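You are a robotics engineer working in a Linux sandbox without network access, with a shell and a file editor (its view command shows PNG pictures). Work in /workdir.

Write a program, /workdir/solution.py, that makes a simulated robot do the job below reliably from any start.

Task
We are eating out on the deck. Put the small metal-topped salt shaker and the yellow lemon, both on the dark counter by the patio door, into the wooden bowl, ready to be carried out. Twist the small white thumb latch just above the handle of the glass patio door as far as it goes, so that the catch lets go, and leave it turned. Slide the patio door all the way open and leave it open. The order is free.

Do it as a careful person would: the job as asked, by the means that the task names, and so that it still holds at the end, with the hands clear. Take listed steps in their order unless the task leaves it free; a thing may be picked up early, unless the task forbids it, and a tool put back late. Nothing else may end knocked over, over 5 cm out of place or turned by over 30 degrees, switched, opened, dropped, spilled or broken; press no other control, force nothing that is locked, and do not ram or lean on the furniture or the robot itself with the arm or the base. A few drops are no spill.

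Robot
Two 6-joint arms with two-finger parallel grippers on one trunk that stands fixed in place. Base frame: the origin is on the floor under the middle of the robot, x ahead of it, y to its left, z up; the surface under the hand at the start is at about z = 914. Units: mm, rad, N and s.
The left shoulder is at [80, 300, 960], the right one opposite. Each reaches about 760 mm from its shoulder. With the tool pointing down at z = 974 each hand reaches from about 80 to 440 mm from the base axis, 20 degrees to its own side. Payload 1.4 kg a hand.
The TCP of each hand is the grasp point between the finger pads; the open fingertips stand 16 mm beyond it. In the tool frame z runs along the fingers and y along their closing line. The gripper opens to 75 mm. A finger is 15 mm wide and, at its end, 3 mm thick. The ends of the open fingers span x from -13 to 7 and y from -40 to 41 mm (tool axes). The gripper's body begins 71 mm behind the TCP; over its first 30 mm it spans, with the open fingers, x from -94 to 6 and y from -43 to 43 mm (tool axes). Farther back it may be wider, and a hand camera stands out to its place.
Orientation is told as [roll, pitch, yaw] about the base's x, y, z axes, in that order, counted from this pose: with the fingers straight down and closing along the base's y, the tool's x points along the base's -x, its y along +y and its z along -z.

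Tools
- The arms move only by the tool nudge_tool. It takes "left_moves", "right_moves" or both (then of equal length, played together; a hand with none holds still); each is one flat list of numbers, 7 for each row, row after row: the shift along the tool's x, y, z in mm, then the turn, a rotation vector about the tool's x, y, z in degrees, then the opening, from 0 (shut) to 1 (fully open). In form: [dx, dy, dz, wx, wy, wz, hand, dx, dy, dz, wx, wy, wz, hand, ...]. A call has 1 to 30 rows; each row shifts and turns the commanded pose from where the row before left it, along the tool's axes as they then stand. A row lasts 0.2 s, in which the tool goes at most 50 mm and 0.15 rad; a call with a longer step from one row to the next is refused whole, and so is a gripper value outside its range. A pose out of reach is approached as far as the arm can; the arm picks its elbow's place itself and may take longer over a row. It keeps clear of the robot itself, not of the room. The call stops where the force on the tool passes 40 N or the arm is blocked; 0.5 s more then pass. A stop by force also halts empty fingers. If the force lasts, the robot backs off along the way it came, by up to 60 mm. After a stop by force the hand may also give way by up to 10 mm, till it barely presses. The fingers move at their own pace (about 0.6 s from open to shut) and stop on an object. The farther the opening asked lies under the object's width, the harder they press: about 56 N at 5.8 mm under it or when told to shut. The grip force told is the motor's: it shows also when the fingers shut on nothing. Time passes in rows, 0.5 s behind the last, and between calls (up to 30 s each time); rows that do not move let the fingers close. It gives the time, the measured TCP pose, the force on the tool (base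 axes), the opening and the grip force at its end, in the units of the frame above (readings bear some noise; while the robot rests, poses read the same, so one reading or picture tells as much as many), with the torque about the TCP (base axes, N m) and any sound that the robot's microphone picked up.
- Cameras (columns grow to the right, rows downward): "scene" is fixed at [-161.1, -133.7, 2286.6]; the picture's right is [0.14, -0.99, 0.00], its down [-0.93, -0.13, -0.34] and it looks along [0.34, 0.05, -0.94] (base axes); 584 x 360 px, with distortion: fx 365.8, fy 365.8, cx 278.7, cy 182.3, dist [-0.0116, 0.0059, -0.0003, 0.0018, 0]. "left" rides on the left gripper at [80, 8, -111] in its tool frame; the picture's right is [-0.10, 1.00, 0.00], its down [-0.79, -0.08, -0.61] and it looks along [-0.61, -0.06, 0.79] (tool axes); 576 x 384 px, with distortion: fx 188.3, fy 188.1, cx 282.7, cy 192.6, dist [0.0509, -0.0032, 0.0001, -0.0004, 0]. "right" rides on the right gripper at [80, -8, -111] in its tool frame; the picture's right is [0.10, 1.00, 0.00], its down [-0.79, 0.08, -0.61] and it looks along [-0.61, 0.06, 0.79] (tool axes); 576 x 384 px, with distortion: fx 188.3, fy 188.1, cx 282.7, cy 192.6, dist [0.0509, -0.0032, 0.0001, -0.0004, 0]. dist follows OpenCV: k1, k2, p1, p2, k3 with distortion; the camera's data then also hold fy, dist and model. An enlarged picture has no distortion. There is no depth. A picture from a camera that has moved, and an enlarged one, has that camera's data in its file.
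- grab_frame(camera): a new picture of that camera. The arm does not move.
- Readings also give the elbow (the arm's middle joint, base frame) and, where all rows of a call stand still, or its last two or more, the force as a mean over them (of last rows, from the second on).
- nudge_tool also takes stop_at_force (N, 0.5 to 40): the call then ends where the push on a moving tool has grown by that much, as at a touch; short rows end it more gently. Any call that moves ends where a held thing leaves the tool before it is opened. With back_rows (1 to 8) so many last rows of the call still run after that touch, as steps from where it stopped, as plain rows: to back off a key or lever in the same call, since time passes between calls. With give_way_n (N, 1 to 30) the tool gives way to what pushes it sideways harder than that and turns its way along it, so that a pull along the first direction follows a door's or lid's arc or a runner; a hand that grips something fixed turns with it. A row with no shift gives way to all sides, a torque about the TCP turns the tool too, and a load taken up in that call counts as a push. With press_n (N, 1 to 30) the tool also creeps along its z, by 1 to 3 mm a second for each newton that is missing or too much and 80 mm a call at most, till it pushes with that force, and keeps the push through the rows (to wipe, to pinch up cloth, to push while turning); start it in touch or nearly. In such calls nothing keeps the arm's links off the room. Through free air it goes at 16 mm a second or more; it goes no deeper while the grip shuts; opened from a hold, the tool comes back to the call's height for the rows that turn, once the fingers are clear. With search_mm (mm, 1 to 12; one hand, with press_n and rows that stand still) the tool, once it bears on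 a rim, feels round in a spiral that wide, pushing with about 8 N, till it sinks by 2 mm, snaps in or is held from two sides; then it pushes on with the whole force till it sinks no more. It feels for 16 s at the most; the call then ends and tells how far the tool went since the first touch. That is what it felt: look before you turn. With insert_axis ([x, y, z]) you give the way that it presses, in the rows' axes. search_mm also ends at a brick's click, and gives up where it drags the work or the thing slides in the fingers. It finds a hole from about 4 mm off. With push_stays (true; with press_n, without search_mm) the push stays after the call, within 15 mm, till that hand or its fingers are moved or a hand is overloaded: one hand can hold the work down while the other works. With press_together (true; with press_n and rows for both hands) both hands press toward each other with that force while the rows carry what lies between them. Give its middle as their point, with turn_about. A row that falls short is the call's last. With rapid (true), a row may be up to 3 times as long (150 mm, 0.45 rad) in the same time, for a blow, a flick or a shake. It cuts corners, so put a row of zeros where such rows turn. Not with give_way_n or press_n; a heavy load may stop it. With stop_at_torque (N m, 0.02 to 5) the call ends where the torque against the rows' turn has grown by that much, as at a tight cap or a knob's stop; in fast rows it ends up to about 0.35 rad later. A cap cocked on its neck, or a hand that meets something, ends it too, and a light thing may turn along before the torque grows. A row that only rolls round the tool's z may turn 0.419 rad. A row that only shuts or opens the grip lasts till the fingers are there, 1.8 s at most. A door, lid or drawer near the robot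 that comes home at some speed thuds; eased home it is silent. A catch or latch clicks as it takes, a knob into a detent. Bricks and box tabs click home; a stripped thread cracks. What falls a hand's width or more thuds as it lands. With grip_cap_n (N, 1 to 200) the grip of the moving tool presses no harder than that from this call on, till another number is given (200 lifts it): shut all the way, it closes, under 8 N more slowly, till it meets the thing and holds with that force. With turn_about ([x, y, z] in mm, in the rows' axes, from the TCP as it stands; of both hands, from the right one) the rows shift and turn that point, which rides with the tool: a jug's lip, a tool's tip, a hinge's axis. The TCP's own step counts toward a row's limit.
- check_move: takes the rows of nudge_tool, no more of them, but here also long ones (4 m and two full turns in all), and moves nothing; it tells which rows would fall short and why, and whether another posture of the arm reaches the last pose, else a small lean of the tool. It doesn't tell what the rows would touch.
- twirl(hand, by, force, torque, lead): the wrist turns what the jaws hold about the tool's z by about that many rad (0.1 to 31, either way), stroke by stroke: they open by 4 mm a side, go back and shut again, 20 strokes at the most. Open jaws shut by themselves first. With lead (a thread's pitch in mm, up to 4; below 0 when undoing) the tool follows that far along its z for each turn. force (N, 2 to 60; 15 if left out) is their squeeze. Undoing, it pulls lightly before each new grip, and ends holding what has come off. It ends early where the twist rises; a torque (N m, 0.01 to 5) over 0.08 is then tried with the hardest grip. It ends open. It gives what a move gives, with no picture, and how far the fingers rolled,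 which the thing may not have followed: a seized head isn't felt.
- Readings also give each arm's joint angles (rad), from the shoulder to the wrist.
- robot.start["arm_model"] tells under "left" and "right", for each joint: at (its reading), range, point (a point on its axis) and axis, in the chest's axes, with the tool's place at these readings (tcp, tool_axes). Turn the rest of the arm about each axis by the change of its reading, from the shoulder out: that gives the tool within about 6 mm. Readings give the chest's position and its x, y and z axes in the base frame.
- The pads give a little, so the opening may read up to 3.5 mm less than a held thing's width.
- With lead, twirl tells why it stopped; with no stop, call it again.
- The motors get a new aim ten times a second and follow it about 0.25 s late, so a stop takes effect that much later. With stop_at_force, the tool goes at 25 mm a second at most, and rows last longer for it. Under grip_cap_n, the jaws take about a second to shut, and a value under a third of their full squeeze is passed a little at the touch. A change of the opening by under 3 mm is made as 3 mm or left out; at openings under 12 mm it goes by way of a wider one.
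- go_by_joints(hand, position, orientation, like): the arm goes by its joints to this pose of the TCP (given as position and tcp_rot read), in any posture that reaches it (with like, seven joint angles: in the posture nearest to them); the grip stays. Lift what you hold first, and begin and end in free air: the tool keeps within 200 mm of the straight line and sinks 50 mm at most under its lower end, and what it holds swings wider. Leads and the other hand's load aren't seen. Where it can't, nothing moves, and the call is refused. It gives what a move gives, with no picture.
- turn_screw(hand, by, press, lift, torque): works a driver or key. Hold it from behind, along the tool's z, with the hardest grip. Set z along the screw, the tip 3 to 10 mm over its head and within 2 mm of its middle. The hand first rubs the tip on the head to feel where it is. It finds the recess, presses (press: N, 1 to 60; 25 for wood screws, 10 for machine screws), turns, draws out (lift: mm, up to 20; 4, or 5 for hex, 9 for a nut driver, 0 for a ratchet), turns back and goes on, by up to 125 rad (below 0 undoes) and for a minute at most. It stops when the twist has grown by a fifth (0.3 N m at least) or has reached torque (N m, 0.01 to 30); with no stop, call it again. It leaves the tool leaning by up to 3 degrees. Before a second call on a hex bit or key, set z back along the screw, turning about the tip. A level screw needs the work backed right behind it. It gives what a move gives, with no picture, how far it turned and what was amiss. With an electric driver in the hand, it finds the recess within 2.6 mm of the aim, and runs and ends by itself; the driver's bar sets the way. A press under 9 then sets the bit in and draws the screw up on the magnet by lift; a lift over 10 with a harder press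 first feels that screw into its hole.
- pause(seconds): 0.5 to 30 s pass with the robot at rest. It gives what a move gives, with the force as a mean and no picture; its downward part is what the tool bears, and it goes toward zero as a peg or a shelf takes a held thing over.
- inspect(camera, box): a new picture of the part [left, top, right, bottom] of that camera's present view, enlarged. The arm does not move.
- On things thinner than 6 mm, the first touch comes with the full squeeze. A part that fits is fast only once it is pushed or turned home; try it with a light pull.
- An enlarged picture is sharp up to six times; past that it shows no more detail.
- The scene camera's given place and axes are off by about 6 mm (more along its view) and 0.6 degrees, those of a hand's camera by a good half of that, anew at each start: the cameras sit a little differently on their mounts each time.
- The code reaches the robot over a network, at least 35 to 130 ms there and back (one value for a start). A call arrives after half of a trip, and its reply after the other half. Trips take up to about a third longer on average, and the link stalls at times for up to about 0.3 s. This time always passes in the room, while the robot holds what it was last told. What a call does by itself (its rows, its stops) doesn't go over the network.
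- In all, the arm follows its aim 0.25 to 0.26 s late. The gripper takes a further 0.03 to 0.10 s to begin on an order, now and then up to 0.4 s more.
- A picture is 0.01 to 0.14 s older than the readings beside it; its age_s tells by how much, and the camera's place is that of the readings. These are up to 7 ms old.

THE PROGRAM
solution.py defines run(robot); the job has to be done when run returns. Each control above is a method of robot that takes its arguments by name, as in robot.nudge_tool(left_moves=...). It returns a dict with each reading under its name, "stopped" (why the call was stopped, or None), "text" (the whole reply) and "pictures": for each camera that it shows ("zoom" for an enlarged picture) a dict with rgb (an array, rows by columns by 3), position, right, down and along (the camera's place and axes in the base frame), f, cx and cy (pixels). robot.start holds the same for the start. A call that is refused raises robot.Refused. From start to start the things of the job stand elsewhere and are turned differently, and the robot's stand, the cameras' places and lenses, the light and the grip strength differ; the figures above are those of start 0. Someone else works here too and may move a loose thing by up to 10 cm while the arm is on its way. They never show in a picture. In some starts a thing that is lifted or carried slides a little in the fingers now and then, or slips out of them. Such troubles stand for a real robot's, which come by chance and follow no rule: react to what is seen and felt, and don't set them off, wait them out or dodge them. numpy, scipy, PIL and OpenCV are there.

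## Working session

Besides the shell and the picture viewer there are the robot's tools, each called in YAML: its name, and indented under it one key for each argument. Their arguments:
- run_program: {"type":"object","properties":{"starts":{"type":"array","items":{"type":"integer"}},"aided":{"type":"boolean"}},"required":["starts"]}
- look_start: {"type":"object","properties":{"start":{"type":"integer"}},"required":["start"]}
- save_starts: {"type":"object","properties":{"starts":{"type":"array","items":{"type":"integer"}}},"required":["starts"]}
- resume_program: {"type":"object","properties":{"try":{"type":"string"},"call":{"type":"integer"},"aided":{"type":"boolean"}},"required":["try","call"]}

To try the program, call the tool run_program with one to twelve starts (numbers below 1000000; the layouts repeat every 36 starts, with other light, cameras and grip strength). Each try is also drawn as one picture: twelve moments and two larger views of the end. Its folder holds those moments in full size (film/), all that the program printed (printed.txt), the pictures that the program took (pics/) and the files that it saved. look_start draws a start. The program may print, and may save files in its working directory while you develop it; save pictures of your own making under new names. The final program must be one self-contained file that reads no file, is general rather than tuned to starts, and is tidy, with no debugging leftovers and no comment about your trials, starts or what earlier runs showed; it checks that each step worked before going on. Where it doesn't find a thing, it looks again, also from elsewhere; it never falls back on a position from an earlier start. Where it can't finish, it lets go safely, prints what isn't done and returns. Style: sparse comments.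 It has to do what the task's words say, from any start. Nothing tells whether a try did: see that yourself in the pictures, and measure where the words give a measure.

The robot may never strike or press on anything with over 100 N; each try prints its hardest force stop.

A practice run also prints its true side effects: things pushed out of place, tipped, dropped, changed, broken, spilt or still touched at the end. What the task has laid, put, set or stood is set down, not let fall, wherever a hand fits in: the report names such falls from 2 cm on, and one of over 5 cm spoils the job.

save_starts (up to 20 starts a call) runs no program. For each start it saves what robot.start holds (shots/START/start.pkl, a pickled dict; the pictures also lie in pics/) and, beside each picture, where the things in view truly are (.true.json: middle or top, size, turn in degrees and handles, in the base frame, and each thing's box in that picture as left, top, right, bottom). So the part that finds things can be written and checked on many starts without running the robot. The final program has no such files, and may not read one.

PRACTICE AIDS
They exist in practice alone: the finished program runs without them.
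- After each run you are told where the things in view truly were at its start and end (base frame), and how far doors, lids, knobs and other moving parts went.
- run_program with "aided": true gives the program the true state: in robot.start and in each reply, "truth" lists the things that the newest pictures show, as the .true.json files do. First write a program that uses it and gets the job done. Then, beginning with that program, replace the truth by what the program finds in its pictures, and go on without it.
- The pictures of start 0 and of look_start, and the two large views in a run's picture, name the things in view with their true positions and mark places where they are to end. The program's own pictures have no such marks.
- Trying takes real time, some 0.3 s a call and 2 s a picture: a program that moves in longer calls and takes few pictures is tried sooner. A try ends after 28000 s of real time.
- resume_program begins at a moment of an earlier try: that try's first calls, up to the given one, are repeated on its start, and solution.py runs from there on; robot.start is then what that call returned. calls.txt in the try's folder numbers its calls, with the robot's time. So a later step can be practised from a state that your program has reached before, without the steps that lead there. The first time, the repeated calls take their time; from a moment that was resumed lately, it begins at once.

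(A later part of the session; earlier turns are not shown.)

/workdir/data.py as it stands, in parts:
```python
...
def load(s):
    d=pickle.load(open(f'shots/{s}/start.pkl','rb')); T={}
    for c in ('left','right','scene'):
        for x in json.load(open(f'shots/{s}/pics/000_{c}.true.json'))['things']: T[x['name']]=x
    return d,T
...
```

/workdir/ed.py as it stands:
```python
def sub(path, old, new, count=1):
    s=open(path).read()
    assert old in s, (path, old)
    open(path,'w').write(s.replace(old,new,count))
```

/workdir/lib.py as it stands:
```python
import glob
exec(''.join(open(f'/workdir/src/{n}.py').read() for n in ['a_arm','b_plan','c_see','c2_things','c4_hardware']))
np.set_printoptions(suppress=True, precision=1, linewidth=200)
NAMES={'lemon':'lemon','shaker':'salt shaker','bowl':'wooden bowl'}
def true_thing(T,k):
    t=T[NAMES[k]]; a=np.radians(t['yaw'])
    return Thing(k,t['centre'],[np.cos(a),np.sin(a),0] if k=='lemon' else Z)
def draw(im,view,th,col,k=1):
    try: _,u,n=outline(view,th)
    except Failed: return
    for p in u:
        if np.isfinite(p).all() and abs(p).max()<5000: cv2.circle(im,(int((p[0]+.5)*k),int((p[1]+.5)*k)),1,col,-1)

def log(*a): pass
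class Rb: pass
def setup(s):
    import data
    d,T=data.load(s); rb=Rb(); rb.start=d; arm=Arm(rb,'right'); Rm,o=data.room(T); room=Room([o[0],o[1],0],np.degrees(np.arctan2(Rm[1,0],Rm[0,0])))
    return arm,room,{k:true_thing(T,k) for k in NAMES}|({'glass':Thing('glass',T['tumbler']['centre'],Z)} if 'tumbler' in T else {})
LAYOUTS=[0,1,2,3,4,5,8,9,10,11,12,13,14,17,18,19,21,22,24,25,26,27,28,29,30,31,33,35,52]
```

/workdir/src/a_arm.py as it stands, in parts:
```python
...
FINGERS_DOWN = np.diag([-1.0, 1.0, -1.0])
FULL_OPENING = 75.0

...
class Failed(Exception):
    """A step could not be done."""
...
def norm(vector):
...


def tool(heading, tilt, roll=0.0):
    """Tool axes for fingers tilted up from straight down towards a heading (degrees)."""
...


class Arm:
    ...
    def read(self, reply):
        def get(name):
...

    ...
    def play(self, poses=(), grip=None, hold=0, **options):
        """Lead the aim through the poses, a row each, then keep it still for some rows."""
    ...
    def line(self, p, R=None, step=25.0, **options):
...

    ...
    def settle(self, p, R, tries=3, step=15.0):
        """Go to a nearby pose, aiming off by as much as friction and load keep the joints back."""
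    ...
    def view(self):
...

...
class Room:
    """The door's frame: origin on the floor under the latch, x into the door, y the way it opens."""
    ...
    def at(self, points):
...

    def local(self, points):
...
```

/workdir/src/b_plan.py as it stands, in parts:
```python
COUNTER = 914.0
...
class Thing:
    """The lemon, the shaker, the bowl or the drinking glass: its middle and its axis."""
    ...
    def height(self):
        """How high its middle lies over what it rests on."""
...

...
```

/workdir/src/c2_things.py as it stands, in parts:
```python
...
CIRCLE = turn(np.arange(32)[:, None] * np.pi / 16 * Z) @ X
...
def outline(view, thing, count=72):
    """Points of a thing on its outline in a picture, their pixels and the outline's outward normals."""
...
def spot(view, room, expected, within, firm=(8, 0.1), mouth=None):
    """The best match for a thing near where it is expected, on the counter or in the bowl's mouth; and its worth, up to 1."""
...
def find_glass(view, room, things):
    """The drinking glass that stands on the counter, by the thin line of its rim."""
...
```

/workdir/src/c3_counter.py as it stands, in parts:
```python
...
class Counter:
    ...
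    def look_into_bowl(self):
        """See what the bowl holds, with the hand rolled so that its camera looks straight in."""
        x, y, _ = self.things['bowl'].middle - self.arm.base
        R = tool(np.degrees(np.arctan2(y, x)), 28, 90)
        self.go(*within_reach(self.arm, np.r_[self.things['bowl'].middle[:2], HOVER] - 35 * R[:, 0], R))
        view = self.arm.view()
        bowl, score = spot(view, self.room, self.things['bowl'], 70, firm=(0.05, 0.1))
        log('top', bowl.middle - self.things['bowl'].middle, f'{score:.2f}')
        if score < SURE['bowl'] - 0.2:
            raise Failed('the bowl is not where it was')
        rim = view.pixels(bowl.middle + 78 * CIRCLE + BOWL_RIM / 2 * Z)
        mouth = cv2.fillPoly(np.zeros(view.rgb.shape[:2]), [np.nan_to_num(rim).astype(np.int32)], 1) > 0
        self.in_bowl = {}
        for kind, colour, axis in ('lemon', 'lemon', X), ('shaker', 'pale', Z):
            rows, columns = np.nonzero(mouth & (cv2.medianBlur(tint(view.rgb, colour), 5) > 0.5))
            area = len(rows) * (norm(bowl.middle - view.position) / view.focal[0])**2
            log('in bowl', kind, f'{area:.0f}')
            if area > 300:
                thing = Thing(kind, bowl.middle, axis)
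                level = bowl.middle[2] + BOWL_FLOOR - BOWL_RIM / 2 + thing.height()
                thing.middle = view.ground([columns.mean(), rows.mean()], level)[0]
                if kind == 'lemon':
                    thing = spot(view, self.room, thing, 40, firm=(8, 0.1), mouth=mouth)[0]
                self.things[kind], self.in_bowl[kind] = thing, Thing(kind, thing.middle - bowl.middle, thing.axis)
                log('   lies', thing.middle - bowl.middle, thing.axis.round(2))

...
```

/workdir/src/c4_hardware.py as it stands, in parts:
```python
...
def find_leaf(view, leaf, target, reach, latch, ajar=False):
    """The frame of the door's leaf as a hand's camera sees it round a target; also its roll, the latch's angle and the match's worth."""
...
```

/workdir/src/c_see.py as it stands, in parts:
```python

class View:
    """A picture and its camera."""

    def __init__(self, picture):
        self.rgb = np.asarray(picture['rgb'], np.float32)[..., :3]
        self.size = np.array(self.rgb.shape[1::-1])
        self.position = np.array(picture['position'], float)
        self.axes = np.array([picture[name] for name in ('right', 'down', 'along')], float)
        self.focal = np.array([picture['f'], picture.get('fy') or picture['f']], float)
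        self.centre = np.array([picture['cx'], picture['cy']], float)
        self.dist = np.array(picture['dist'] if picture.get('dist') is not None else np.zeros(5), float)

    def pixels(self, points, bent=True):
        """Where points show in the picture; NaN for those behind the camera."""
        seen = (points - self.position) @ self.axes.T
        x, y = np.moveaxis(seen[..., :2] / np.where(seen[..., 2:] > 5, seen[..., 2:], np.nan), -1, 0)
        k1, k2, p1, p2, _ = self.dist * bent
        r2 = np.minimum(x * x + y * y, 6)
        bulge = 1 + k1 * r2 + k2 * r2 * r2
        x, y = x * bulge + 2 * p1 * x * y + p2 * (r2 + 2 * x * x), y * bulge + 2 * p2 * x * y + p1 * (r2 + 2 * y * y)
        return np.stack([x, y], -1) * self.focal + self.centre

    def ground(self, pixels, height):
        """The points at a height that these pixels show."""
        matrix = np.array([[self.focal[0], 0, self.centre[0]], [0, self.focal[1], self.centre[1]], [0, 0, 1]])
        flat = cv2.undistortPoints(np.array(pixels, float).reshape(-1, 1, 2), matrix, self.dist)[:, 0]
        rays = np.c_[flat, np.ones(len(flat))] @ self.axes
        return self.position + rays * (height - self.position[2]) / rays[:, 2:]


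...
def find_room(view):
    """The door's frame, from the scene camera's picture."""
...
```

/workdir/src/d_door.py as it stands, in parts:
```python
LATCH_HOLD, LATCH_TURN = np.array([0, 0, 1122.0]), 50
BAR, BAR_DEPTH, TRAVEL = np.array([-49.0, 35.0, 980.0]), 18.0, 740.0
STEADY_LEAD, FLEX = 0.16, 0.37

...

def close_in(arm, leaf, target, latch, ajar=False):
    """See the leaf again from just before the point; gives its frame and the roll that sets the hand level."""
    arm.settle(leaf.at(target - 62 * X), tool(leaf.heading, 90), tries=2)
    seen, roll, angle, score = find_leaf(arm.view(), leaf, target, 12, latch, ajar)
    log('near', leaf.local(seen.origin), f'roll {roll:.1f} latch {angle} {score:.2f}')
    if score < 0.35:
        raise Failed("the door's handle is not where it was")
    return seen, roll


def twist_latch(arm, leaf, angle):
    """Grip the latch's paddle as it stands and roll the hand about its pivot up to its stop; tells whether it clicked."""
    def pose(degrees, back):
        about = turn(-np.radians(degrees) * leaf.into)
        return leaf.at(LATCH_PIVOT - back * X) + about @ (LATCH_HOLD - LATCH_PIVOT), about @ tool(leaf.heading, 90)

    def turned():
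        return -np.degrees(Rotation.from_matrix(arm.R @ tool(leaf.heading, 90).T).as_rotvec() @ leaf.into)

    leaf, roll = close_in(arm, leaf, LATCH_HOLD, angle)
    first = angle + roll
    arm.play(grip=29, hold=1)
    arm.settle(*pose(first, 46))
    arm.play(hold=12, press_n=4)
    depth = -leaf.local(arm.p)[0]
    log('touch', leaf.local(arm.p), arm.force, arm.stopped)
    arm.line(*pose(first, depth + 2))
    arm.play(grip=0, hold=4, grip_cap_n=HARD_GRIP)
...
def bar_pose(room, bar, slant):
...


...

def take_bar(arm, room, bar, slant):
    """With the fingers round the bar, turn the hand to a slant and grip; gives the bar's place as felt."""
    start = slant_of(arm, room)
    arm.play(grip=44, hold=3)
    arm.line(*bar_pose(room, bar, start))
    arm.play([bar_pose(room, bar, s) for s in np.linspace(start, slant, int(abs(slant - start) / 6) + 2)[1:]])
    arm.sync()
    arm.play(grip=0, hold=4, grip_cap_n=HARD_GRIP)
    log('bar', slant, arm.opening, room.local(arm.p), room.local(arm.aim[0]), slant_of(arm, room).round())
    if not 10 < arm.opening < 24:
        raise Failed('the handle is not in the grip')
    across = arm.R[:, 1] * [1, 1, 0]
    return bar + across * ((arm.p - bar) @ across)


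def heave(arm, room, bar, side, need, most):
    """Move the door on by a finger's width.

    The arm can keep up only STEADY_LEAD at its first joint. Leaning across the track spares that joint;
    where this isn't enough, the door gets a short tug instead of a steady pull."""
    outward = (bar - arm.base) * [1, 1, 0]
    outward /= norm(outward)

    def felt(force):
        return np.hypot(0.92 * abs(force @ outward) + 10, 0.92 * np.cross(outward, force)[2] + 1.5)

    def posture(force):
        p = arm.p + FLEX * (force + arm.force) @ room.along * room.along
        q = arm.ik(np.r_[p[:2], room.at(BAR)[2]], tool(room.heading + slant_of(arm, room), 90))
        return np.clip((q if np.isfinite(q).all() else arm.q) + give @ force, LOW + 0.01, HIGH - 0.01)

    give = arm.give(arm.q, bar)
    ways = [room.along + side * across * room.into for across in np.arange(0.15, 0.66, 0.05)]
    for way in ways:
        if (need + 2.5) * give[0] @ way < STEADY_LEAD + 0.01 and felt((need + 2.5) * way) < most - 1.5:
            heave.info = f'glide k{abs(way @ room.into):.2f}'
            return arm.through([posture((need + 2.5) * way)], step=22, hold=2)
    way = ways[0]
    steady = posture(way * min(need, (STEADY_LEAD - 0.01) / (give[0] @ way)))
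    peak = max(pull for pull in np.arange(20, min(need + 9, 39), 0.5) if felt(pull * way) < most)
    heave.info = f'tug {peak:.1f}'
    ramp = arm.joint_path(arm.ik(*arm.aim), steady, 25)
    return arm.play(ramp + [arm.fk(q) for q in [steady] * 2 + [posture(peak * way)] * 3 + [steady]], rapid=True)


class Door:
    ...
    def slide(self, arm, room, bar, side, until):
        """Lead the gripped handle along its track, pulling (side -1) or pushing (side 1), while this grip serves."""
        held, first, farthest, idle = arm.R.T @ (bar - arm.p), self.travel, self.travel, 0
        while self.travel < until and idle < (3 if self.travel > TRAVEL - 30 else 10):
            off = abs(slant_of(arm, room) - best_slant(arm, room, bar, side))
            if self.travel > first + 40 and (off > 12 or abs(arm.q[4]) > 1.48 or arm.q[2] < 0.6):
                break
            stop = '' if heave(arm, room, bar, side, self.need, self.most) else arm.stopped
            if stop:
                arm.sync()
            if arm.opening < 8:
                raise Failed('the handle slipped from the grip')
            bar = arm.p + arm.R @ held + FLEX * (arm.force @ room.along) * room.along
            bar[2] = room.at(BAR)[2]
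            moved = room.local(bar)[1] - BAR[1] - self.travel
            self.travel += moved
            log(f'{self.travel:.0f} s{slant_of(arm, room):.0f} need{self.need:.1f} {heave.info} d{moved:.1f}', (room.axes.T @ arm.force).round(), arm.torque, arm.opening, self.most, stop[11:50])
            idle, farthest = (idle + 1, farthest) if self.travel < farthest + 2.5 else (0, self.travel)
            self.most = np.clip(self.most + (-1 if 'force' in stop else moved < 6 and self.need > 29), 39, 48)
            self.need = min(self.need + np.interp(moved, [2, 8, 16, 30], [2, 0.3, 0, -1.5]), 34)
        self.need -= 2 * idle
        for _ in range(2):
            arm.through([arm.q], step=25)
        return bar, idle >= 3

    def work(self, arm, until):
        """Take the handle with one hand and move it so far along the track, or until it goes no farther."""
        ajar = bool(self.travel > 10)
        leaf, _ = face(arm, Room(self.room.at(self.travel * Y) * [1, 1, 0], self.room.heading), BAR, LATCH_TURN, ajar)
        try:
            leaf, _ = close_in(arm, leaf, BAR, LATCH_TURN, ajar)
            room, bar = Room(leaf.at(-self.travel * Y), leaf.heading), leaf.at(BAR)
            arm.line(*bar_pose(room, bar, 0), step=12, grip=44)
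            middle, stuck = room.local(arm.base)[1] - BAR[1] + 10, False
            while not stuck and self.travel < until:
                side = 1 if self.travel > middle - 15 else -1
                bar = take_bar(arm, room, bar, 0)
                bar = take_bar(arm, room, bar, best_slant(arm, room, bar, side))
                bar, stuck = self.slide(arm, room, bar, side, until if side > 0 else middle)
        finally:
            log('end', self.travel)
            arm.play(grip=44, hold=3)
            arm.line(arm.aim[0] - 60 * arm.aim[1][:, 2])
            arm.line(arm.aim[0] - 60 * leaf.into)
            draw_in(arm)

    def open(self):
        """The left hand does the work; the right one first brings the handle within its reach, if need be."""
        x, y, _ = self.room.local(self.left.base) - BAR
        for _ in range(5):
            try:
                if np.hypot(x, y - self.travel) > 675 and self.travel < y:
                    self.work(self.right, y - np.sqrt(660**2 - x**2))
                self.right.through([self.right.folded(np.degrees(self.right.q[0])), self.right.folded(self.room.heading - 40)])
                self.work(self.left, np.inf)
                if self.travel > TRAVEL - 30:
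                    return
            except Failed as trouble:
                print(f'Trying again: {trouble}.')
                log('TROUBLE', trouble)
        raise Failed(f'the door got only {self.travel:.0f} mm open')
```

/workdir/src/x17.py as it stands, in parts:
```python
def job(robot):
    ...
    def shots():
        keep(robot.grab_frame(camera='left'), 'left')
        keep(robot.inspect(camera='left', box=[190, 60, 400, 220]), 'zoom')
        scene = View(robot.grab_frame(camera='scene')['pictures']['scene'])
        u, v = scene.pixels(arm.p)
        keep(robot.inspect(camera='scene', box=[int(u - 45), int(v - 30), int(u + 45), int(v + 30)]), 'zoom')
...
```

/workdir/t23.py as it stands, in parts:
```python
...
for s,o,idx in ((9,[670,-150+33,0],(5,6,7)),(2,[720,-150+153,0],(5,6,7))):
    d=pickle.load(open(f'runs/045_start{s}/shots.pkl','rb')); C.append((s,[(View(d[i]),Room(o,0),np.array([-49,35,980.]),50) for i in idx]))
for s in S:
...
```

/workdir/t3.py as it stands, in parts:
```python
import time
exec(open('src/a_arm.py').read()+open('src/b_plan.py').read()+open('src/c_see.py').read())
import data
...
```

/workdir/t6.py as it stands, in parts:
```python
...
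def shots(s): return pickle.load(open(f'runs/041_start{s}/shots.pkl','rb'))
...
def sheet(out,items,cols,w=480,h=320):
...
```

```bash
cd /workdir
cat > t24.py <<'E'
import re,pickle,glob
from lib import *
def arr(s): return np.array(s.split(),float)
out=[]
for f in sorted(glob.glob('runs/04[4-7]_start*/log.txt')):
    S=pickle.load(open(f.replace('log.txt','shots.pkl'),'rb')); idx=None; got={}
    for l in open(f):
        m=re.search(r'pic (\d+)',l)
        if m: idx=int(m[1])
        m=re.search(r'(?:glance|sight) (\w+) \[([^\]]*)\] \[([^\]]*)\] ([\d.]+)',l)
        if m and float(m[4])>0.85 and m[1] in('lemon','bowl') and m[1] not in got:
            v=View(S[idx]); t=Thing(m[1],arr(m[2]),arr(m[3])/norm(arr(m[3])))
            _,px,_=outline(v,t); mask=cv2.erode(cv2.fillPoly(np.zeros(v.rgb.shape[:2],np.uint8),[px.astype(np.int32)],1),np.ones((5,5)))>0
            got[m[1]]=v.rgb[mask]; got['grip']=np.median(v.rgb[330:380,250:330].reshape(-1,3),0)
    s=f.split('/')[1]+' '
    if 'grip' in got: s+=f"grip {got['grip']} "
    for k in('lemon','bowl'):
        if k in got:
            r,g,b=got[k].T
            s+=f"| {k} {np.median(got[k],0)} g/r {np.percentile(g/(r+1),[5,50,95]).round(2).tolist()} b/g {np.percentile(b/(g+1),[2,50,95]).round(2).tolist()}"
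    print(re.sub(r'(\.\d\d)\d+',r'\1',s))
E
python3 t24.py
```

```text
044_start14 grip [43. 42. 43.] | lemon [206. 168.  30.] g/r [0.78, 0.81, 0.83] b/g [0.0, 0.18, 0.26]| bowl [139.  98.  58.] g/r [0.65, 0.7, 0.78] b/g [0.51, 0.58, 0.66]
044_start21 grip [52. 54. 54.] | lemon [209. 179.  32.] g/r [0.83, 0.85, 0.88] b/g [0.06, 0.18, 0.34]| bowl [150. 112.  67.] g/r [0.69, 0.73, 0.81] b/g [0.52, 0.59, 0.66]
044_start22 grip [44. 44. 45.] | lemon [194. 166.  27.] g/r [0.83, 0.85, 0.86] b/g [0.0, 0.16, 0.28]| bowl [165. 122.  73.] g/r [0.68, 0.73, 0.81] b/g [0.55, 0.6, 0.68]
044_start9 grip [46. 46. 46.] | lemon [201. 167.  32.] g/r [0.8, 0.82, 0.84] b/g [0.05, 0.19, 0.31]| bowl [138.  98.  58.] g/r [0.67, 0.71, 0.77] b/g [0.53, 0.58, 0.65]
045_start0 
045_start17 
045_start2 
045_start9 
046_start1 grip [50. 49. 48.] | lemon [216. 175.  31.] g/r [0.79, 0.81, 0.83] b/g [0.01, 0.18, 0.28]| bowl [145. 102.  59.] g/r [0.63, 0.69, 0.77] b/g [0.47, 0.56, 0.63]
046_start17 grip [60. 56. 54.] | lemon [236. 189.  33.] g/r [0.76, 0.79, 0.84] b/g [0.01, 0.17, 0.29]| bowl [180. 129.  74.] g/r [0.66, 0.72, 0.79] b/g [0.53, 0.58, 0.65]
046_start2 grip [45. 44. 44.] | lemon [211. 171.  28.] g/r [0.8, 0.81, 0.83] b/g [0.0, 0.16, 0.29]| bowl [163. 116.  68.] g/r [0.65, 0.7, 0.77] b/g [0.52, 0.57, 0.65]
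046_start5 grip [50. 47. 46.] | lemon [193. 153.  24.] g/r [0.76, 0.79, 0.81] b/g [0.01, 0.16, 0.27]| bowl [133.  91.  52.] g/r [0.63, 0.68, 0.75] b/g [0.48, 0.56, 0.62]
046_start8 grip [49. 47. 47.] | lemon [236. 189.  33.] g/r [0.78, 0.81, 0.85] b/g [0.0, 0.17, 0.31]| bowl [172. 115.  64.] g/r [0.62, 0.67, 0.76] b/g [0.48, 0.55, 0.62]
046_start9 grip [42. 42. 42.] | lemon [190. 157.  30.] g/r [0.8, 0.82, 0.84] b/g [0.04, 0.19, 0.31]| bowl [136.  96.  58.] g/r [0.67, 0.71, 0.77] b/g [0.53, 0.58, 0.65]
047_start147 grip [49.  46.  45.5] | lemon [209. 170.  30.] g/r [0.79, 0.81, 0.82] b/g [0.0, 0.17, 0.27]| bowl [159. 112.  65.] g/r [0.65, 0.7, 0.77] b/g [0.52, 0.58, 0.65]
047_start148 grip [40. 39. 39.] | lemon [175. 142.  22.] g/r [0.79, 0.81, 0.83] b/g [0.04, 0.16, 0.27]| bowl [148. 107.  62.] g/r [0.64, 0.71, 0.79] b/g [0.49, 0.57, 0.66]
047_start154 grip [43. 42. 40.] | lemon [204. 162.  26.] g/r [0.76, 0.79, 0.81] b/g [0.01, 0.16, 0.25]| bowl [156. 110.  63.] g/r [0.64, 0.7, 0.77] b/g [0.48, 0.57, 0.64]
047_start155 grip [39. 40. 41.] | lemon [139. 117.  21.] g/r [0.82, 0.84, 0.85] b/g [0.0, 0.17, 0.33]| bowl [97. 71. 41.] g/r [0.66, 0.72, 0.8] b/g [0.47, 0.57, 0.64]
047_start156 grip [49. 47. 45.] | lemon [183. 146.  23.] g/r [0.77, 0.79, 0.8] b/g [0.01, 0.16, 0.26]| bowl [140.  95.  56.] g/r [0.63, 0.68, 0.75] b/g [0.49, 0.57, 0.63]
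047_start157 grip [38. 37. 38.] | lemon [170. 138.  23.] g/r [0.77, 0.8, 0.82] b/g [0.01, 0.17, 0.26]| bowl [144. 101.  60.] g/r [0.65, 0.7, 0.76] b/g [0.52, 0.57, 0.64]
047_start158 grip [46. 43. 42.] | lemon [198. 156.  25.] g/r [0.76, 0.78, 0.8] b/g [0.0, 0.16, 0.26]| bowl [132.  89.  51.] g/r [0.62, 0.67, 0.74] b/g [0.48, 0.56, 0.63]
047_start161 grip [54. 48. 47.] | lemon [220. 172.  32.] g/r [0.74, 0.78, 0.82] b/g [0.0, 0.19, 0.28]| bowl [197. 140.  83.] g/r [0.64, 0.7, 0.76] b/g [0.54, 0.58, 0.65]
047_start162 grip [40. 32. 28.] | bowl [143.  87.  46.] g/r [0.55, 0.61, 0.68] b/g [0.42, 0.52, 0.59]
047_start163 grip [39. 39. 39.] | lemon [176. 146.  26.] g/r [0.8, 0.82, 0.84] b/g [0.0, 0.17, 0.28]| bowl [139. 100.  58.] g/r [0.67, 0.71, 0.78] b/g [0.52, 0.57, 0.63]
047_start165 grip [44. 43. 42.] | lemon [193. 156.  23.] g/r [0.77, 0.8, 0.83] b/g [0.04, 0.15, 0.31]| bowl [171. 123.  72.] g/r [0.65, 0.71, 0.78] b/g [0.52, 0.58, 0.65]
047_start166 grip [34. 31. 30.] | lemon [165. 134.  21.] g/r [0.78, 0.81, 0.84] b/g [0.0, 0.16, 0.26]| bowl [118.  81.  45.] g/r [0.63, 0.69, 0.76] b/g [0.48, 0.55, 0.64]
```

```bash
cd /workdir && cat > t25.py <<'E'
import re,pickle,glob
from t6 import sheet
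it=[]
for f in sorted(glob.glob('runs/047_start*/log.txt')):
    S=pickle.load(open(f.replace('log.txt','shots.pkl'),'rb')); idx=None; last=None
    for l in open(f):
        m=re.search(r'pic (\d+)',l)
        if m: idx=int(m[1])
        m=re.search(r'in bowl shaker (\d+)',l)
        if m: last=(idx,m[1])
    it.append((f[14:17]+' '+last[1],S[last[0]]['rgb'][:200,90:350]))
sheet('v/a.png',it,6,260,200)
E
python3 t25.py; grep -h "in bowl shaker" runs/047*/log.txt | awk '{printf $5" "}'
```

```text
28 110 1806 43 191 1384 134 182 1397 164 221 2270 58 110 1936 369 190 1755 179 346 138 241 1743 49 63 61 47 63 65 65 61 61 52 43 43 167 224 190 156 2600 124 148 128 126 1452 7 0 1843 
```

View /workdir/v/a.png

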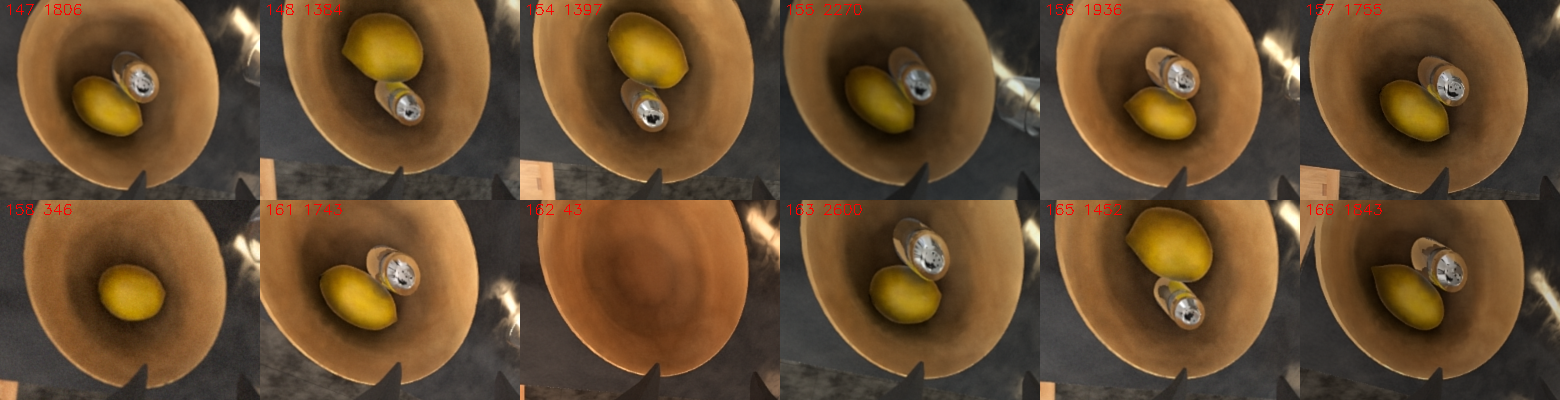

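```bash
cd /workdir && for s in 163 165; do echo $s; sed -n '1,/leaf right/p' runs/047_start$s/log.txt | grep -v "settle\|also\|pic\|top\|in bowl\|plan" | cut -c1-150; done
```

```text
163
    7 room [ 706.  -157.5   -0. ] -0.3215999999999998 0.6649095
   10 overlook 10 [('bowl', array([ 220., -693.,  970.]), array([0., 0., 1.]), np.float64(1.0)), ('lemon', array([ 466., -750.,  942.]), array([0.3, 1
   13 glance bowl [ 241.5 -676.4  977.1] [0. 0. 1.] 1.02 [21.6 16.8  7.4]
   20 glance lemon [ 490.3 -736.3  936.9] [-0.3 -0.9  0. ] 1.00 [ -0.6  -1.7 -13.1]
   22 glance shaker [ 450.4 -634.6  961.4] [0. 0. 1.] 0.85 [-6.8  3.9  9.1]
   23 sight shaker [ 449.8 -638.   961.3] [0. 0. 1.] 0.79 [-0.5 -3.4 -0.2]
   25 sight shaker [ 450.1 -640.5  959.7] [0. 0. 1.] 0.70 [ 0.3 -2.6 -1.7]
   32 gripped 37.0 [ 0.1 -0.2  6.8] [ 6.  -6.6  4.5]
   34 TROUBLE the shaker slipped from the fingers
   41 overlook 10 [('bowl', array([ 220., -693.,  970.]), array([0., 0., 1.]), np.float64(0.99)), ('lemon', array([ 466., -750.,  942.]), array([0.3, 
   45 glance bowl [ 241.4 -676.5  976.8] [0. 0. 1.] 1.02 [21.4 16.8  7.1]
   52 glance lemon [ 489.9 -734.8  937.9] [0.3 0.9 0. ] 0.99 [ -2.6   0.7 -11.8]
   55 sight lemon [ 491.2 -742.2  939.7] [0.3 0.9 0. ] 0.94 [ 1.2 -7.4  1.8]
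   58 sight lemon [ 487.3 -744.7  941.4] [0.3 0.9 0. ] 0.92 [-3.5 -5.7 -0.3]
   67 gripped 54.1 [-3.4 -0.7  5.4] [ 7.9 -7.6  3.7]
   73 glance bowl [ 241.2 -676.9  975.3] [0. 0. 1.] 0.82 [2.7 6.1 5.6]
   76 sight bowl [ 239.7 -679.2  977.1] [0. 0. 1.] 0.80 [-1.5 -2.3  1.8]
   82 down [-1.   0.7  2.1] [ 3.7 -5.4  5.4] 53.5
   90    lies [-15.7  13.  -19.1] [-0.4  0.9  0. ]
   94 glance shaker [ 440.5 -628.4  959. ] [0. 0. 1.] 0.79 [-4.3  5.9 -6.5]
   96 sight shaker [ 438.7 -631.1  960.2] [0. 0. 1.] 0.76 [-1.8 -2.8  1.3]
   99 sight shaker [ 437.8 -634.   960.5] [0. 0. 1.] 0.69 [-1.  -2.8  0.4]
  107 gripped 36.4 [ 2.3 -0.5  9.8] [ 3.8 -2.   2. ]
  109 TROUBLE the shaker slipped from the fingers
  116 overlook 10 [('bowl', array([ 220., -693.,  970.]), array([0., 0., 1.]), np.float64(1.0)), ('shaker', array([ 415., -640.,  958.]), array([0., 0
  120 glance bowl [ 241.  -676.8  976.5] [0. 0. 1.] 1.00 [21.2 16.2  6.9]
  123    lies [-15.8  12.5 -19.1] [ 0.4 -0.9  0. ]
  127 glance shaker [ 431.4 -621.9  960. ] [0. 0. 1.] 0.84 [-6.3  3.6 -4.9]
  129 sight shaker [ 430.5 -624.5  960.7] [0. 0. 1.] 0.78 [-0.9 -2.6  0.7]
  132 sight shaker [ 428.8 -628.3  960.3] [0. 0. 1.] 0.72 [-1.6 -3.8 -0.4]
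  141 gripped 36.4 [ 1.6 -0.2  9.8] [-4.4  4.6 -0.2]
  144 glance bowl [ 240.5 -676.6  975.6] [0. 0. 1.] 0.90 [2.1 6.5 3.8]
  148 sight bowl [ 236.  -682.6  974.3] [0. 0. 1.] 0.87 [-4.5 -6.  -1.4]
  157 down [-1.5 -3.1  4.3] [-0.2 -1.9  6.7] 36.4
  167    lies [-20.1   1.7 -19. ] [ 0.6 -0.8  0. ]
  167    lies [18.8  7.6 -3.5] [0. 0. 1.]
  178 leaf right [10.3 14.2 -5.4] [-1.39, 2.0, 0.83]
165
    6 room [ 674.8 -134.    -0. ] -0.6304000000000001 0.7341195
    9 overlook 10 [('bowl', array([ 210., -680.,  970.]), array([0., 0., 1.]), np.float64(0.99)), ('lemon', array([ 417., -780.,  943.]), array([-0.8,
   13 glance bowl [ 226.9 -691.9  970.6] [0. 0. 1.] 1.00 [ 16.7 -11.7   1. ]
   20 glance lemon [ 428.1 -782.8  949.4] [-0.8  0.6  0. ] 0.99 [-13.6   6.2   5.7]
   22 glance shaker [ 371.9 -670.5  958.5] [0. 0. 1.] 0.78 [-1.8  4.8 -6.4]
   25 sight shaker [ 359.8 -680.2  948.5] [0. 0. 1.] 0.43 [-12.1  -9.7  -9.9]
   29 sight shaker [ 356.2 -688.5  947.5] [0. 0. 1.] 0.30 [-4.1 -9.7 -1.9]
   29 TROUBLE the shaker is not where it was
   36 overlook 10 [('bowl', array([ 210., -680.,  970.]), array([0., 0., 1.]), np.float64(1.0)), ('lemon', array([ 417., -780.,  943.]), array([-0.8, 
   40 glance bowl [ 226.9 -692.1  971.1] [0. 0. 1.] 1.00 [ 16.6 -11.8   1.5]
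   47 glance lemon [ 427.  -781.4  949.9] [-0.8  0.6  0. ] 0.99 [-13.6   7.7   5.8]
   49 glance shaker [ 371.3 -670.2  958.9] [0. 0. 1.] 0.69 [-2.5  5.2 -6.5]
   51 sight shaker [ 376.7 -673.7  953.5] [0. 0. 1.] 0.65 [ 5.4 -3.5 -5.4]
   54 sight shaker [ 375.8 -675.7  954.2] [0. 0. 1.] 0.65 [-0.4 -2.2  0.1]
   60 gripped 38.4 [-2.   0.8  8.6] [ 3.2 -5.3  3.9]
   61 TROUBLE the shaker slipped from the fingers
   69 overlook 10 [('bowl', array([ 211., -680.,  970.]), array([0., 0., 1.]), np.float64(0.99)), ('lemon', array([ 417., -780.,  943.]), array([-0.8,
   73 glance bowl [ 226.2 -692.4  971. ] [0. 0. 1.] 1.00 [ 15.6 -12.1   1.4]
   80 glance lemon [ 427.2 -781.8  949.5] [-0.8  0.6  0. ] 0.99 [-12.7   8.1   5.4]
   82 glance shaker [ 374.2 -676.5  957.4] [0. 0. 1.] 0.73 [-1.   1.5 -7.6]
   86 sight shaker [ 362.9 -685.9  951. ] [0. 0. 1.] 0.39 [-11.3  -9.4  -6.4]
   89 sight shaker [ 359.3 -692.1  948.3] [0. 0. 1.] 0.33 [-4.  -7.4 -3.3]
   94 gripped 37.0 [ 3.6 -0.6  8.8] [ 1.7 -1.5  2.5]
  103 down [-1.5 -0.4 -2.2] [ 6.1 -2.4  5.4] 37.0
  111 glance lemon [ 424.9 -782.8  949.9] [-0.8  0.6  0. ] 1.00 [ 7.1 14.3 16.7]
  113 sight lemon [ 427.1 -792.3  944.5] [-0.8  0.6  0. ] 0.99 [ 2.2 -9.4 -5.5]
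  115 sight lemon [ 426.  -797.8  942.3] [-0.8  0.6  0. ] 0.96 [  2.7 -10.7  -5.5]
  119 gripped 57.4 [-5.3  0.1 -0.1] [-3.9  4.8 -0.2]
  124 glance bowl [ 225.3 -692.7  971.6] [0. 0. 1.] 0.88 [18.3 21.2 -0.5]
  128 sight bowl [ 224.  -695.7  970.2] [0. 0. 1.] 0.82 [-1.4 -3.  -1.4]
  133 down [-1.7  1.6 -0.3] [ 1.5 -4.   6.1] 55.6
  141    lies [  7.1  -2.7 -19.1] [-0.3  0.9  0. ]
  145 glance shaker [ 339.7 -577.6  955.8] [0. 0. 1.] 0.84 [16.3 24.6 -3.2]
  147 sight shaker [ 334.2 -583.6  951.1] [0. 0. 1.] 0.66 [-5.5 -6.1 -4.6]
  149 sight shaker [ 333.1 -586.7  951.3] [0. 0. 1.] 0.67 [-0.9 -3.5 -0.2]
  154 gripped 37.6 [0.6 0.7 7.8] [-1.1  1.6 -0.3]
  158 glance bowl [ 226.4 -692.2  971. ] [0. 0. 1.] 0.89 [2.8 7.7 8.5]
  163 sight bowl [ 215.8 -692.2  968.8] [0. 0. 1.] 0.85 [-10.6   0.   -2.3]
  170 down [-2.   0.3  6. ] [ 4.1 -5.4 10.7] 36.8
  176    lies [ 25.4   8.6 -19. ] [-0.1  1.   0. ]
  176    lies [-25.3 -10.9  -3.5] [0. 0. 1.]
  187 leaf right [ 1.  -7.6 -4.2] [1.34, 0.0, 0.85]
```

```bash
cd /workdir && python3 - <<'E'
from ed import sub
p='src/c_see.py'
sub(p,'''class View:
    """A picture and its camera."""

    def __init__(self, picture):
        self.rgb = np.asarray(picture['rgb'], np.float32)[..., :3]
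''','''def balanced(rgb):
    """A picture without its colour cast, judged by the nearly grey parts."""
    spots = rgb[::4, ::4].reshape(-1, 3)
    hues = np.log(spots[(spots.min(-1) > 15) & (spots.max(-1) < 245)] + 2)
    hues -= hues.mean(-1, keepdims=True)
    cast = np.zeros(3, np.float32)
    for within in (0.35, 0.2, 0.12):
        cast = np.median(np.vstack([cast, hues[norm(hues - cast) < within]]), axis=0)
    return rgb / np.exp(cast)


class View:
    """A picture and its camera."""

    def __init__(self, picture):
        self.rgb = balanced(np.asarray(picture['rgb'], np.float32)[..., :3])
''')
p='src/c3_counter.py'
sub(p,"bowl.middle + 78 * CIRCLE","bowl.middle + 70 * CIRCLE")
sub(p,"if area > 300:","if area > 600:")
p='src/d_door.py'
sub(p,'''def close_in(arm, leaf, target, latch, ajar=False):
    """See the leaf again from just before the point; gives its frame and the roll that sets the hand level."""
    arm.settle(leaf.at(target - 62 * X), tool(leaf.heading, 90), tries=2)
    seen, roll, angle, score = find_leaf(arm.view(), leaf, target, 12, latch, ajar)
''','''def close_in(arm, leaf, latch):
    """See the leaf again from just before the latch; gives its frame and the roll that sets the hand level."""
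    arm.settle(leaf.at(LATCH_HOLD - 62 * X), tool(leaf.heading, 90), tries=2)
    seen, roll, angle, score = find_leaf(arm.view(), leaf, LATCH_HOLD, 12, latch)
''')
sub(p,"close_in(arm, leaf, LATCH_HOLD, angle)","close_in(arm, leaf, angle)")
sub(p,'''    arm.play(grip=44, hold=3)
    arm.line(*bar_pose(room, bar, start))''','''    arm.play(grip=LOOSE_GRIP, hold=3)
    arm.line(*bar_pose(room, bar, start))''')
sub(p,"STEADY_LEAD, FLEX = 0.16, 0.37","STEADY_LEAD, FLEX, LOOSE_GRIP = 0.16, 0.37, 28")
sub(p,'''            leaf, _ = close_in(arm, leaf, BAR, LATCH_TURN, ajar)
            room, bar = Room(leaf.at(-self.travel * Y), leaf.heading), leaf.at(BAR)
            arm.line(*bar_pose(room, bar, 0), step=12, grip=44)
''','''            leaf = feel_plate(arm, leaf)
            room, bar = Room(leaf.at(-self.travel * Y), leaf.heading), leaf.at(BAR)
            arm.line(*bar_pose(room, bar, 0))
''')
sub(p,'''def take_bar(''','''def feel_plate(arm, leaf):
    """With the fingers wide round the handle's bar, touch the plate behind it; gives the leaf's frame at that depth."""
    arm.play(grip=70, hold=1)
    arm.settle(leaf.at(BAR), tool(leaf.heading, 90), tries=2)
    arm.play(hold=15, press_n=4)
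    beyond = leaf.local(arm.p)[0] + FINGERTIP
    log('plate', leaf.local(arm.p), arm.force, arm.stopped)
    if abs(beyond) > 24:
        raise Failed("the door's handle is not where it was")
    return Room(leaf.at(beyond * X), leaf.heading)


def take_bar(''')
sub('src/a_arm.py',"FULL_OPENING = 75.0","FULL_OPENING, FINGERTIP = 75.0, 16.0")
sub(p,"while self.travel < until and idle < (3 if self.travel > TRAVEL - 30 else 10):","while self.travel < until and idle < 3:")
sub(p,'''            idle, farthest = (idle + 1, farthest) if self.travel < farthest + 2.5 else (0, self.travel)
            self.most = np.clip(self.most + (-1 if 'force' in stop else moved < 6 and self.need > 29), 39, 48)
''','''            hard = self.need > 30
            idle, farthest = (idle + hard, farthest) if self.travel < farthest + 2.5 else (0, self.travel)
            if hard and moved < 6:
                self.most = min(self.most + (2 if moved < 3 else 'force' not in stop), 56)
            elif 'force' in stop:
                self.most = max(self.most - 1, 39)
''')
sub(p,"        self.need -= 2 * idle\n","")
sub(p,"np.arange(20, min(need + 9, 39), 0.5)","np.arange(20, min(need + 12, max(39, most - 8)), 0.5)")
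sub(p,'''            arm.play(grip=44, hold=3)
            arm.line(arm.aim[0] - 60 * arm.aim[1][:, 2])''','''            arm.play(grip=max(36, arm.grip), hold=3)
            arm.line(arm.aim[0] - 60 * arm.aim[1][:, 2])''')
sub(p,'''                if np.hypot(x, y - self.travel) > 675 and self.travel < y:
                    self.work(self.right, y - np.sqrt(660**2 - x**2))
''','''                if np.hypot(x, y - self.travel) > 686 and self.travel < handover:
                    self.work(self.right, handover)
''')
sub(p,'''        for _ in range(5):
            try:
                if np''','''        handover = y - np.sqrt(max(660**2 - x**2, 285**2))
        for _ in range(5):
            try:
                if np''')
sub(p,"self.most, stop[11:50])","self.most, stop[11:50], arm.text[arm.text.find('heard'):][:20] if 'heard' in arm.text else '')")
E
cat > t26.py <<'E'
# regression of spot / find_room / find_glass with and without the white balance
import re,pickle,glob,sys
import lib
from lib import *
def arr(s): return np.array(s.split(),float)
bal=lib.balanced
for f in sorted(glob.glob('runs/04[67]_start*/log.txt'))[int(sys.argv[1])::2]:
    S=pickle.load(open(f.replace('log.txt','shots.pkl'),'rb')); idx=None; res={}
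    for l in open(f):
        m=re.search(r'room \[([^\]]*)\] (\S+)',l)
        if m: room=Room(arr(m[1]),float(m[2]))
        m=re.search(r'pic (\d+)',l)
        if m: idx=int(m[1])
        m=re.search(r'(glance|sight) (\w+) \[([^\]]*)\] \[([^\]]*)\] ([\d.]+) \[([^\]]*)\]',l)
        if m and len(res.get(m[2],[]))<5:
            t=Thing(m[2],arr(m[3])-arr(m[6]),arr(m[4])/norm(arr(m[4])))
            s,sc=spot(View(S[idx]),room,t,220 if m[1]=='glance' else 70,firm=(0.05,0.1) if m[1]=='glance' else (0.3,99))
            res.setdefault(m[2],[]).append(f'{m[5][-2:]}>{100*sc:.0f}'+(f'(!{norm(s.middle-arr(m[3])):.0f})' if norm(s.middle-arr(m[3]))>4 else ''))
    print(f[5:-8],' | '.join(k[0]+' '+' '.join(v) for k,v in res.items()))
E
(python3 t26.py 0 > /tmp/a0 & python3 t26.py 1 > /tmp/a1; wait; cat /tmp/a0 /tmp/a1)
```

```text
046_start1 b 95>95 81>79 68>69 96>96 86>87 | l 00>100 00>100 00>100 | s 75>75 66>67 69>70
046_start2 b 00>98 87>84 76>74 00>99 89>88 | l 00>100 96>98 94>95 | s 81>82 77>78 74>75
046_start8 b 99>100 80>82 70>71 91>90 81>80 | l 00>100 96>95 95>94 | s 79>80 75>77 76>77
047_start147 b 99>98 83>82 83>81 85>85 88>88 | l 00>100 81>83 75>77 | s 85>86 79>80 71>72
047_start154 b 00>100 84>82 82>80 88>88 85>85 | l 00>100 98>99 99>100 | s 84>86 74>76 68>68
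047_start156 b 01>99 82>82 79>78 85>84 88>88 | l 99>100 90>91 83>85 | s 74>75 75>76 67>68
047_start158 b 94>93 80>74 64>62 | l 99>99 96>97 97>99
047_start162 b 97>100 97>99 97>100 97>100 98>100 | l 16>98(!102) 33>20(!34) 26>99(!173) 00>0 00>0
047_start165 b 00>99 00>100 00>99 88>87 82>81 | l 99>99 99>99 99>99 00>100 99>99 | s 78>79 43>45 30>32 69>71 65>67
046_start17 b 00>100 82>81 77>79 00>100 86>85 | l 00>100 00>99 98>99 | s 87>88 71>72 62>63
046_start5 b 00>100 82>82 80>77 00>100 89>88 | l 96>97 94>94 85>85 | s 79>80 75>76 58>60
046_start9 b 98>98 83>82 60>61 96>97 84>84 | l 93>93 97>97 96>99 96>97 | s 84>85 73>74 70>71 90>91 86>86
047_start148 b 00>99 83>83 79>79 86>86 63>67 | l 98>99 97>97 97>98 | s 72>72 71>72 67>67
047_start155 b 00>100 87>87 71>71 89>89 87>88 | l 00>99 98>94 91>88 | s 78>78 78>78 73>73
047_start157 b 00>100 82>81 73>71 85>85 86>86 | l 00>100 98>98 97>97 | s 31>29(!30) 87>88 83>84 77>77
047_start161 b 00>100 81>80 78>77 85>84 74>75(!5) | l 00>100(!5) 93>94 97>99 | s 86>87 73>74 63>63
047_start163 b 02>101 02>101 82>82 80>79 00>99 | l 00>99 99>99 94>96 92>92 | s 85>86 79>81 70>72 79>81 76>77
047_start166 b 93>91 85>84 74>74 84>84 88>87 | l 97>97 94>96 85>86 | s 81>82 71>73 67>68
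```

```bash
cd /workdir && cat > t27.py <<'E'
import re,pickle,glob,sys,data,os
from lib import *
def arr(s): return np.array(s.split(),float)
if sys.argv[1]=='0':
  o=[]
  for s in sorted(int(x) for x in os.listdir('shots')):
    try: d,T=data.load(s); Rm,org=data.room(T)
    except Exception as e: continue
    r,sc=find_room(View(d['pictures']['scene']))
    o.append(f'{s}:{norm((r.origin-org)[:2]):.0f}/{sc:.2f}')
  print(' '.join(o))
else:
  for f in sorted(glob.glob('runs/04[67]_start*/log.txt')):
    S=pickle.load(open(f.replace('log.txt','shots.pkl'),'rb')); L=open(f).read()
    m=re.search(r'room \[([^\]]*)\] (\S+)',L); room=Room(arr(m[1]),float(m[2]))
    l=[x for x in L.split('\n') if 'overlook' in x][0]; idx=int(re.search(r'pic (\d+) zoom',L)[1])
    old={k:(np.array(eval(p)),float(s)) for k,p,s in re.findall(r"\('(\w+)', array\((\[[^\]]*\])\), array\(\[[^\]]*\]\), np.float\d+\(([\d.]+)\)",l)}
    v=View(S[idx]); G=[Thing(k,room.at([-330,-580,COUNTER]),a) for k,a in[('bowl',Z),('lemon',X),('shaker',Z)]]
    for g in G: g.middle[2]+=g.height()
    F=[spot(v,room,g,500) for g in G]; F.append(find_glass(v,room,[t for t,_ in F]))
    print(f[5:-8],[f'{t.kind} {old[t.kind][1]}>{s:.2f} {norm(t.middle-old[t.kind][0]):.0f}' for t,s in F])
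E
(python3 t27.py 0 > /tmp/a0 & python3 t27.py 1 > /tmp/a1; wait; cat /tmp/a0 /tmp/a1); grep -B1 "glance shaker" runs/047_start157/log.txt | head; grep -B1 "sight shaker" runs/047_start165/log.txt | head -6
```

```text
0:7/0.74 1:10/0.70 2:6/0.71 3:9/0.75 4:8/0.75 5:14/0.70 8:29/0.73 9:3/0.78 10:13/0.54 11:14/0.64 12:11/0.67 13:37/0.78 14:18/0.65 17:22/0.63 18:6/0.46 19:16/0.70 21:14/0.72 22:13/0.71 24:8/0.73 25:16/0.63 26:17/0.59 27:44/0.62 28:10/0.66 29:8/0.70 30:14/0.71 31:9/0.68 33:10/0.40 35:21/0.75 36:21/0.75 37:31/0.44 38:11/0.64 52:3/0.68 53:9/0.51 89:12/0.60 125:6/0.60
046_start1 ['bowl 0.98>0.98 4', 'lemon 1.0>1.00 1', 'shaker 0.92>0.94 0', 'glass 0.23>0.23 0']
046_start17 ['bowl 0.82>0.93 3', 'lemon 0.99>0.99 1', 'shaker 0.93>0.95 0', 'glass 0.17>0.17 0']
046_start2 ['bowl 0.98>0.95 1', 'lemon 1.0>1.00 1', 'shaker 0.88>0.90 0', 'glass 0.22>0.22 0']
046_start5 ['bowl 1.0>1.00 0', 'lemon 0.98>0.98 1', 'shaker 0.86>0.86 0', 'glass 0.37>0.37 0']
046_start8 ['bowl 0.94>0.98 1', 'lemon 1.0>1.00 1', 'shaker 0.46>0.46 1', 'glass 0.31>0.31 0']
046_start9 ['bowl 1.0>1.00 1', 'lemon 0.98>0.97 1', 'shaker 0.94>0.94 0', 'glass 0.24>0.24 0']
047_start147 ['bowl 1.0>1.00 1', 'lemon 1.0>1.00 1', 'shaker 0.86>0.87 0', 'glass 0.33>0.33 0']
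047_start148 ['bowl 1.0>0.99 1', 'lemon 0.98>0.97 1', 'shaker 0.86>0.87 0', 'glass 0.24>0.24 0']
047_start154 ['bowl 1.0>1.00 1', 'lemon 1.0>1.00 1', 'shaker 0.82>0.85 0', 'glass 0.38>0.38 0']
047_start155 ['bowl 0.99>0.99 1', 'lemon 0.96>0.98 1', 'shaker 0.29>0.33 128', 'glass 0.16>0.15 1']
047_start156 ['bowl 0.99>0.97 0', 'lemon 1.0>1.00 1', 'shaker 0.54>0.55 1', 'glass 0.41>0.41 0']
047_start157 ['bowl 0.81>0.80 2', 'lemon 1.0>1.00 1', 'shaker 0.89>0.90 0', 'glass 0.19>0.19 0']
047_start158 ['bowl 1.0>0.99 2', 'lemon 1.0>0.99 1', 'shaker 0.91>0.91 0', 'glass 0.13>0.13 1']
047_start161 ['bowl 0.99>0.96 2', 'lemon 1.0>1.00 1', 'shaker 0.78>0.80 0', 'glass 0.11>0.11 0']
047_start162 ['bowl 1.0>1.00 1', 'lemon 0.98>0.98 1', 'shaker 0.81>0.83 0', 'glass 0.34>0.34 0']
047_start163 ['bowl 1.0>0.99 1', 'lemon 1.0>1.00 1', 'shaker 0.9>0.91 0', 'glass 0.21>0.21 0']
047_start165 ['bowl 0.99>0.95 1', 'lemon 0.98>0.97 1', 'shaker 0.8>0.82 0', 'glass 0.2>0.20 0']
047_start166 ['bowl 0.89>0.97 2', 'lemon 0.98>0.97 1', 'shaker 0.87>0.89 0', 'glass 0.29>0.29 0']
   70 pic 11 right
   70 glance shaker [  81.9 -708.9  999.4] [0. 0. 1.] 0.31 [ -5.5 -13.5  24.3]
   73 pic 12 right
   73 glance shaker [ 468.2 -563.6  964.1] [0. 0. 1.] 0.87 [-22.4  15.7 -11.1]
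   25 pic 5 right
   25 sight shaker [ 359.8 -680.2  948.5] [0. 0. 1.] 0.43 [-12.1  -9.7  -9.9]
--
   29 pic 6 right
   29 sight shaker [ 356.2 -688.5  947.5] [0. 0. 1.] 0.30 [-4.1 -9.7 -1.9]
--
```

```bash
cd /workdir && grep -E "overlook|also shaker" runs/047_start157/log.txt | cut -c1-400 | head -5; cat > t28.py <<'E'
import pickle,sys
from lib import *
from t6 import sheet
it=[]
for r,i,k,m in [('047_start165',5,'shaker',[359.8,-680.2,948.5]),('047_start165',6,'shaker',[356.2,-688.5,947.5]),('047_start157',1,None,0),('047_start157',0,None,0),('047_start155',0,None,0),('046_start8',0,None,0)]:
    v=View(pickle.load(open(f'runs/{r}/shots.pkl','rb'))[i]); im=np.clip(v.rgb,0,255).astype(np.uint8).copy()
    if k: draw(im,v,Thing(k,m,Z),(255,0,0))
    it.append((f'{r} {i}',im))
sheet('v/a.png',it,3,480,320)
E
python3 t28.py
```

```text
   16 overlook 10 [('bowl', array([ 231., -645.,  970.]), array([0., 0., 1.]), np.float64(0.81)), ('lemon', array([ 445., -703.,  942.]), array([ 1. , -0.2,  0. ]), np.float64(1.0)), ('shaker', array([ 485., -541.,  958.]), array([0., 0., 1.]), np.float64(0.89)), ('glass', array([ 386., -882.,  960.]), array([0., 0., 1.]), np.float32(0.19))]
   19    also shaker [ 440.2 -555.8  973.5] 0.65 [-20.1  11.8  -0. ]
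```

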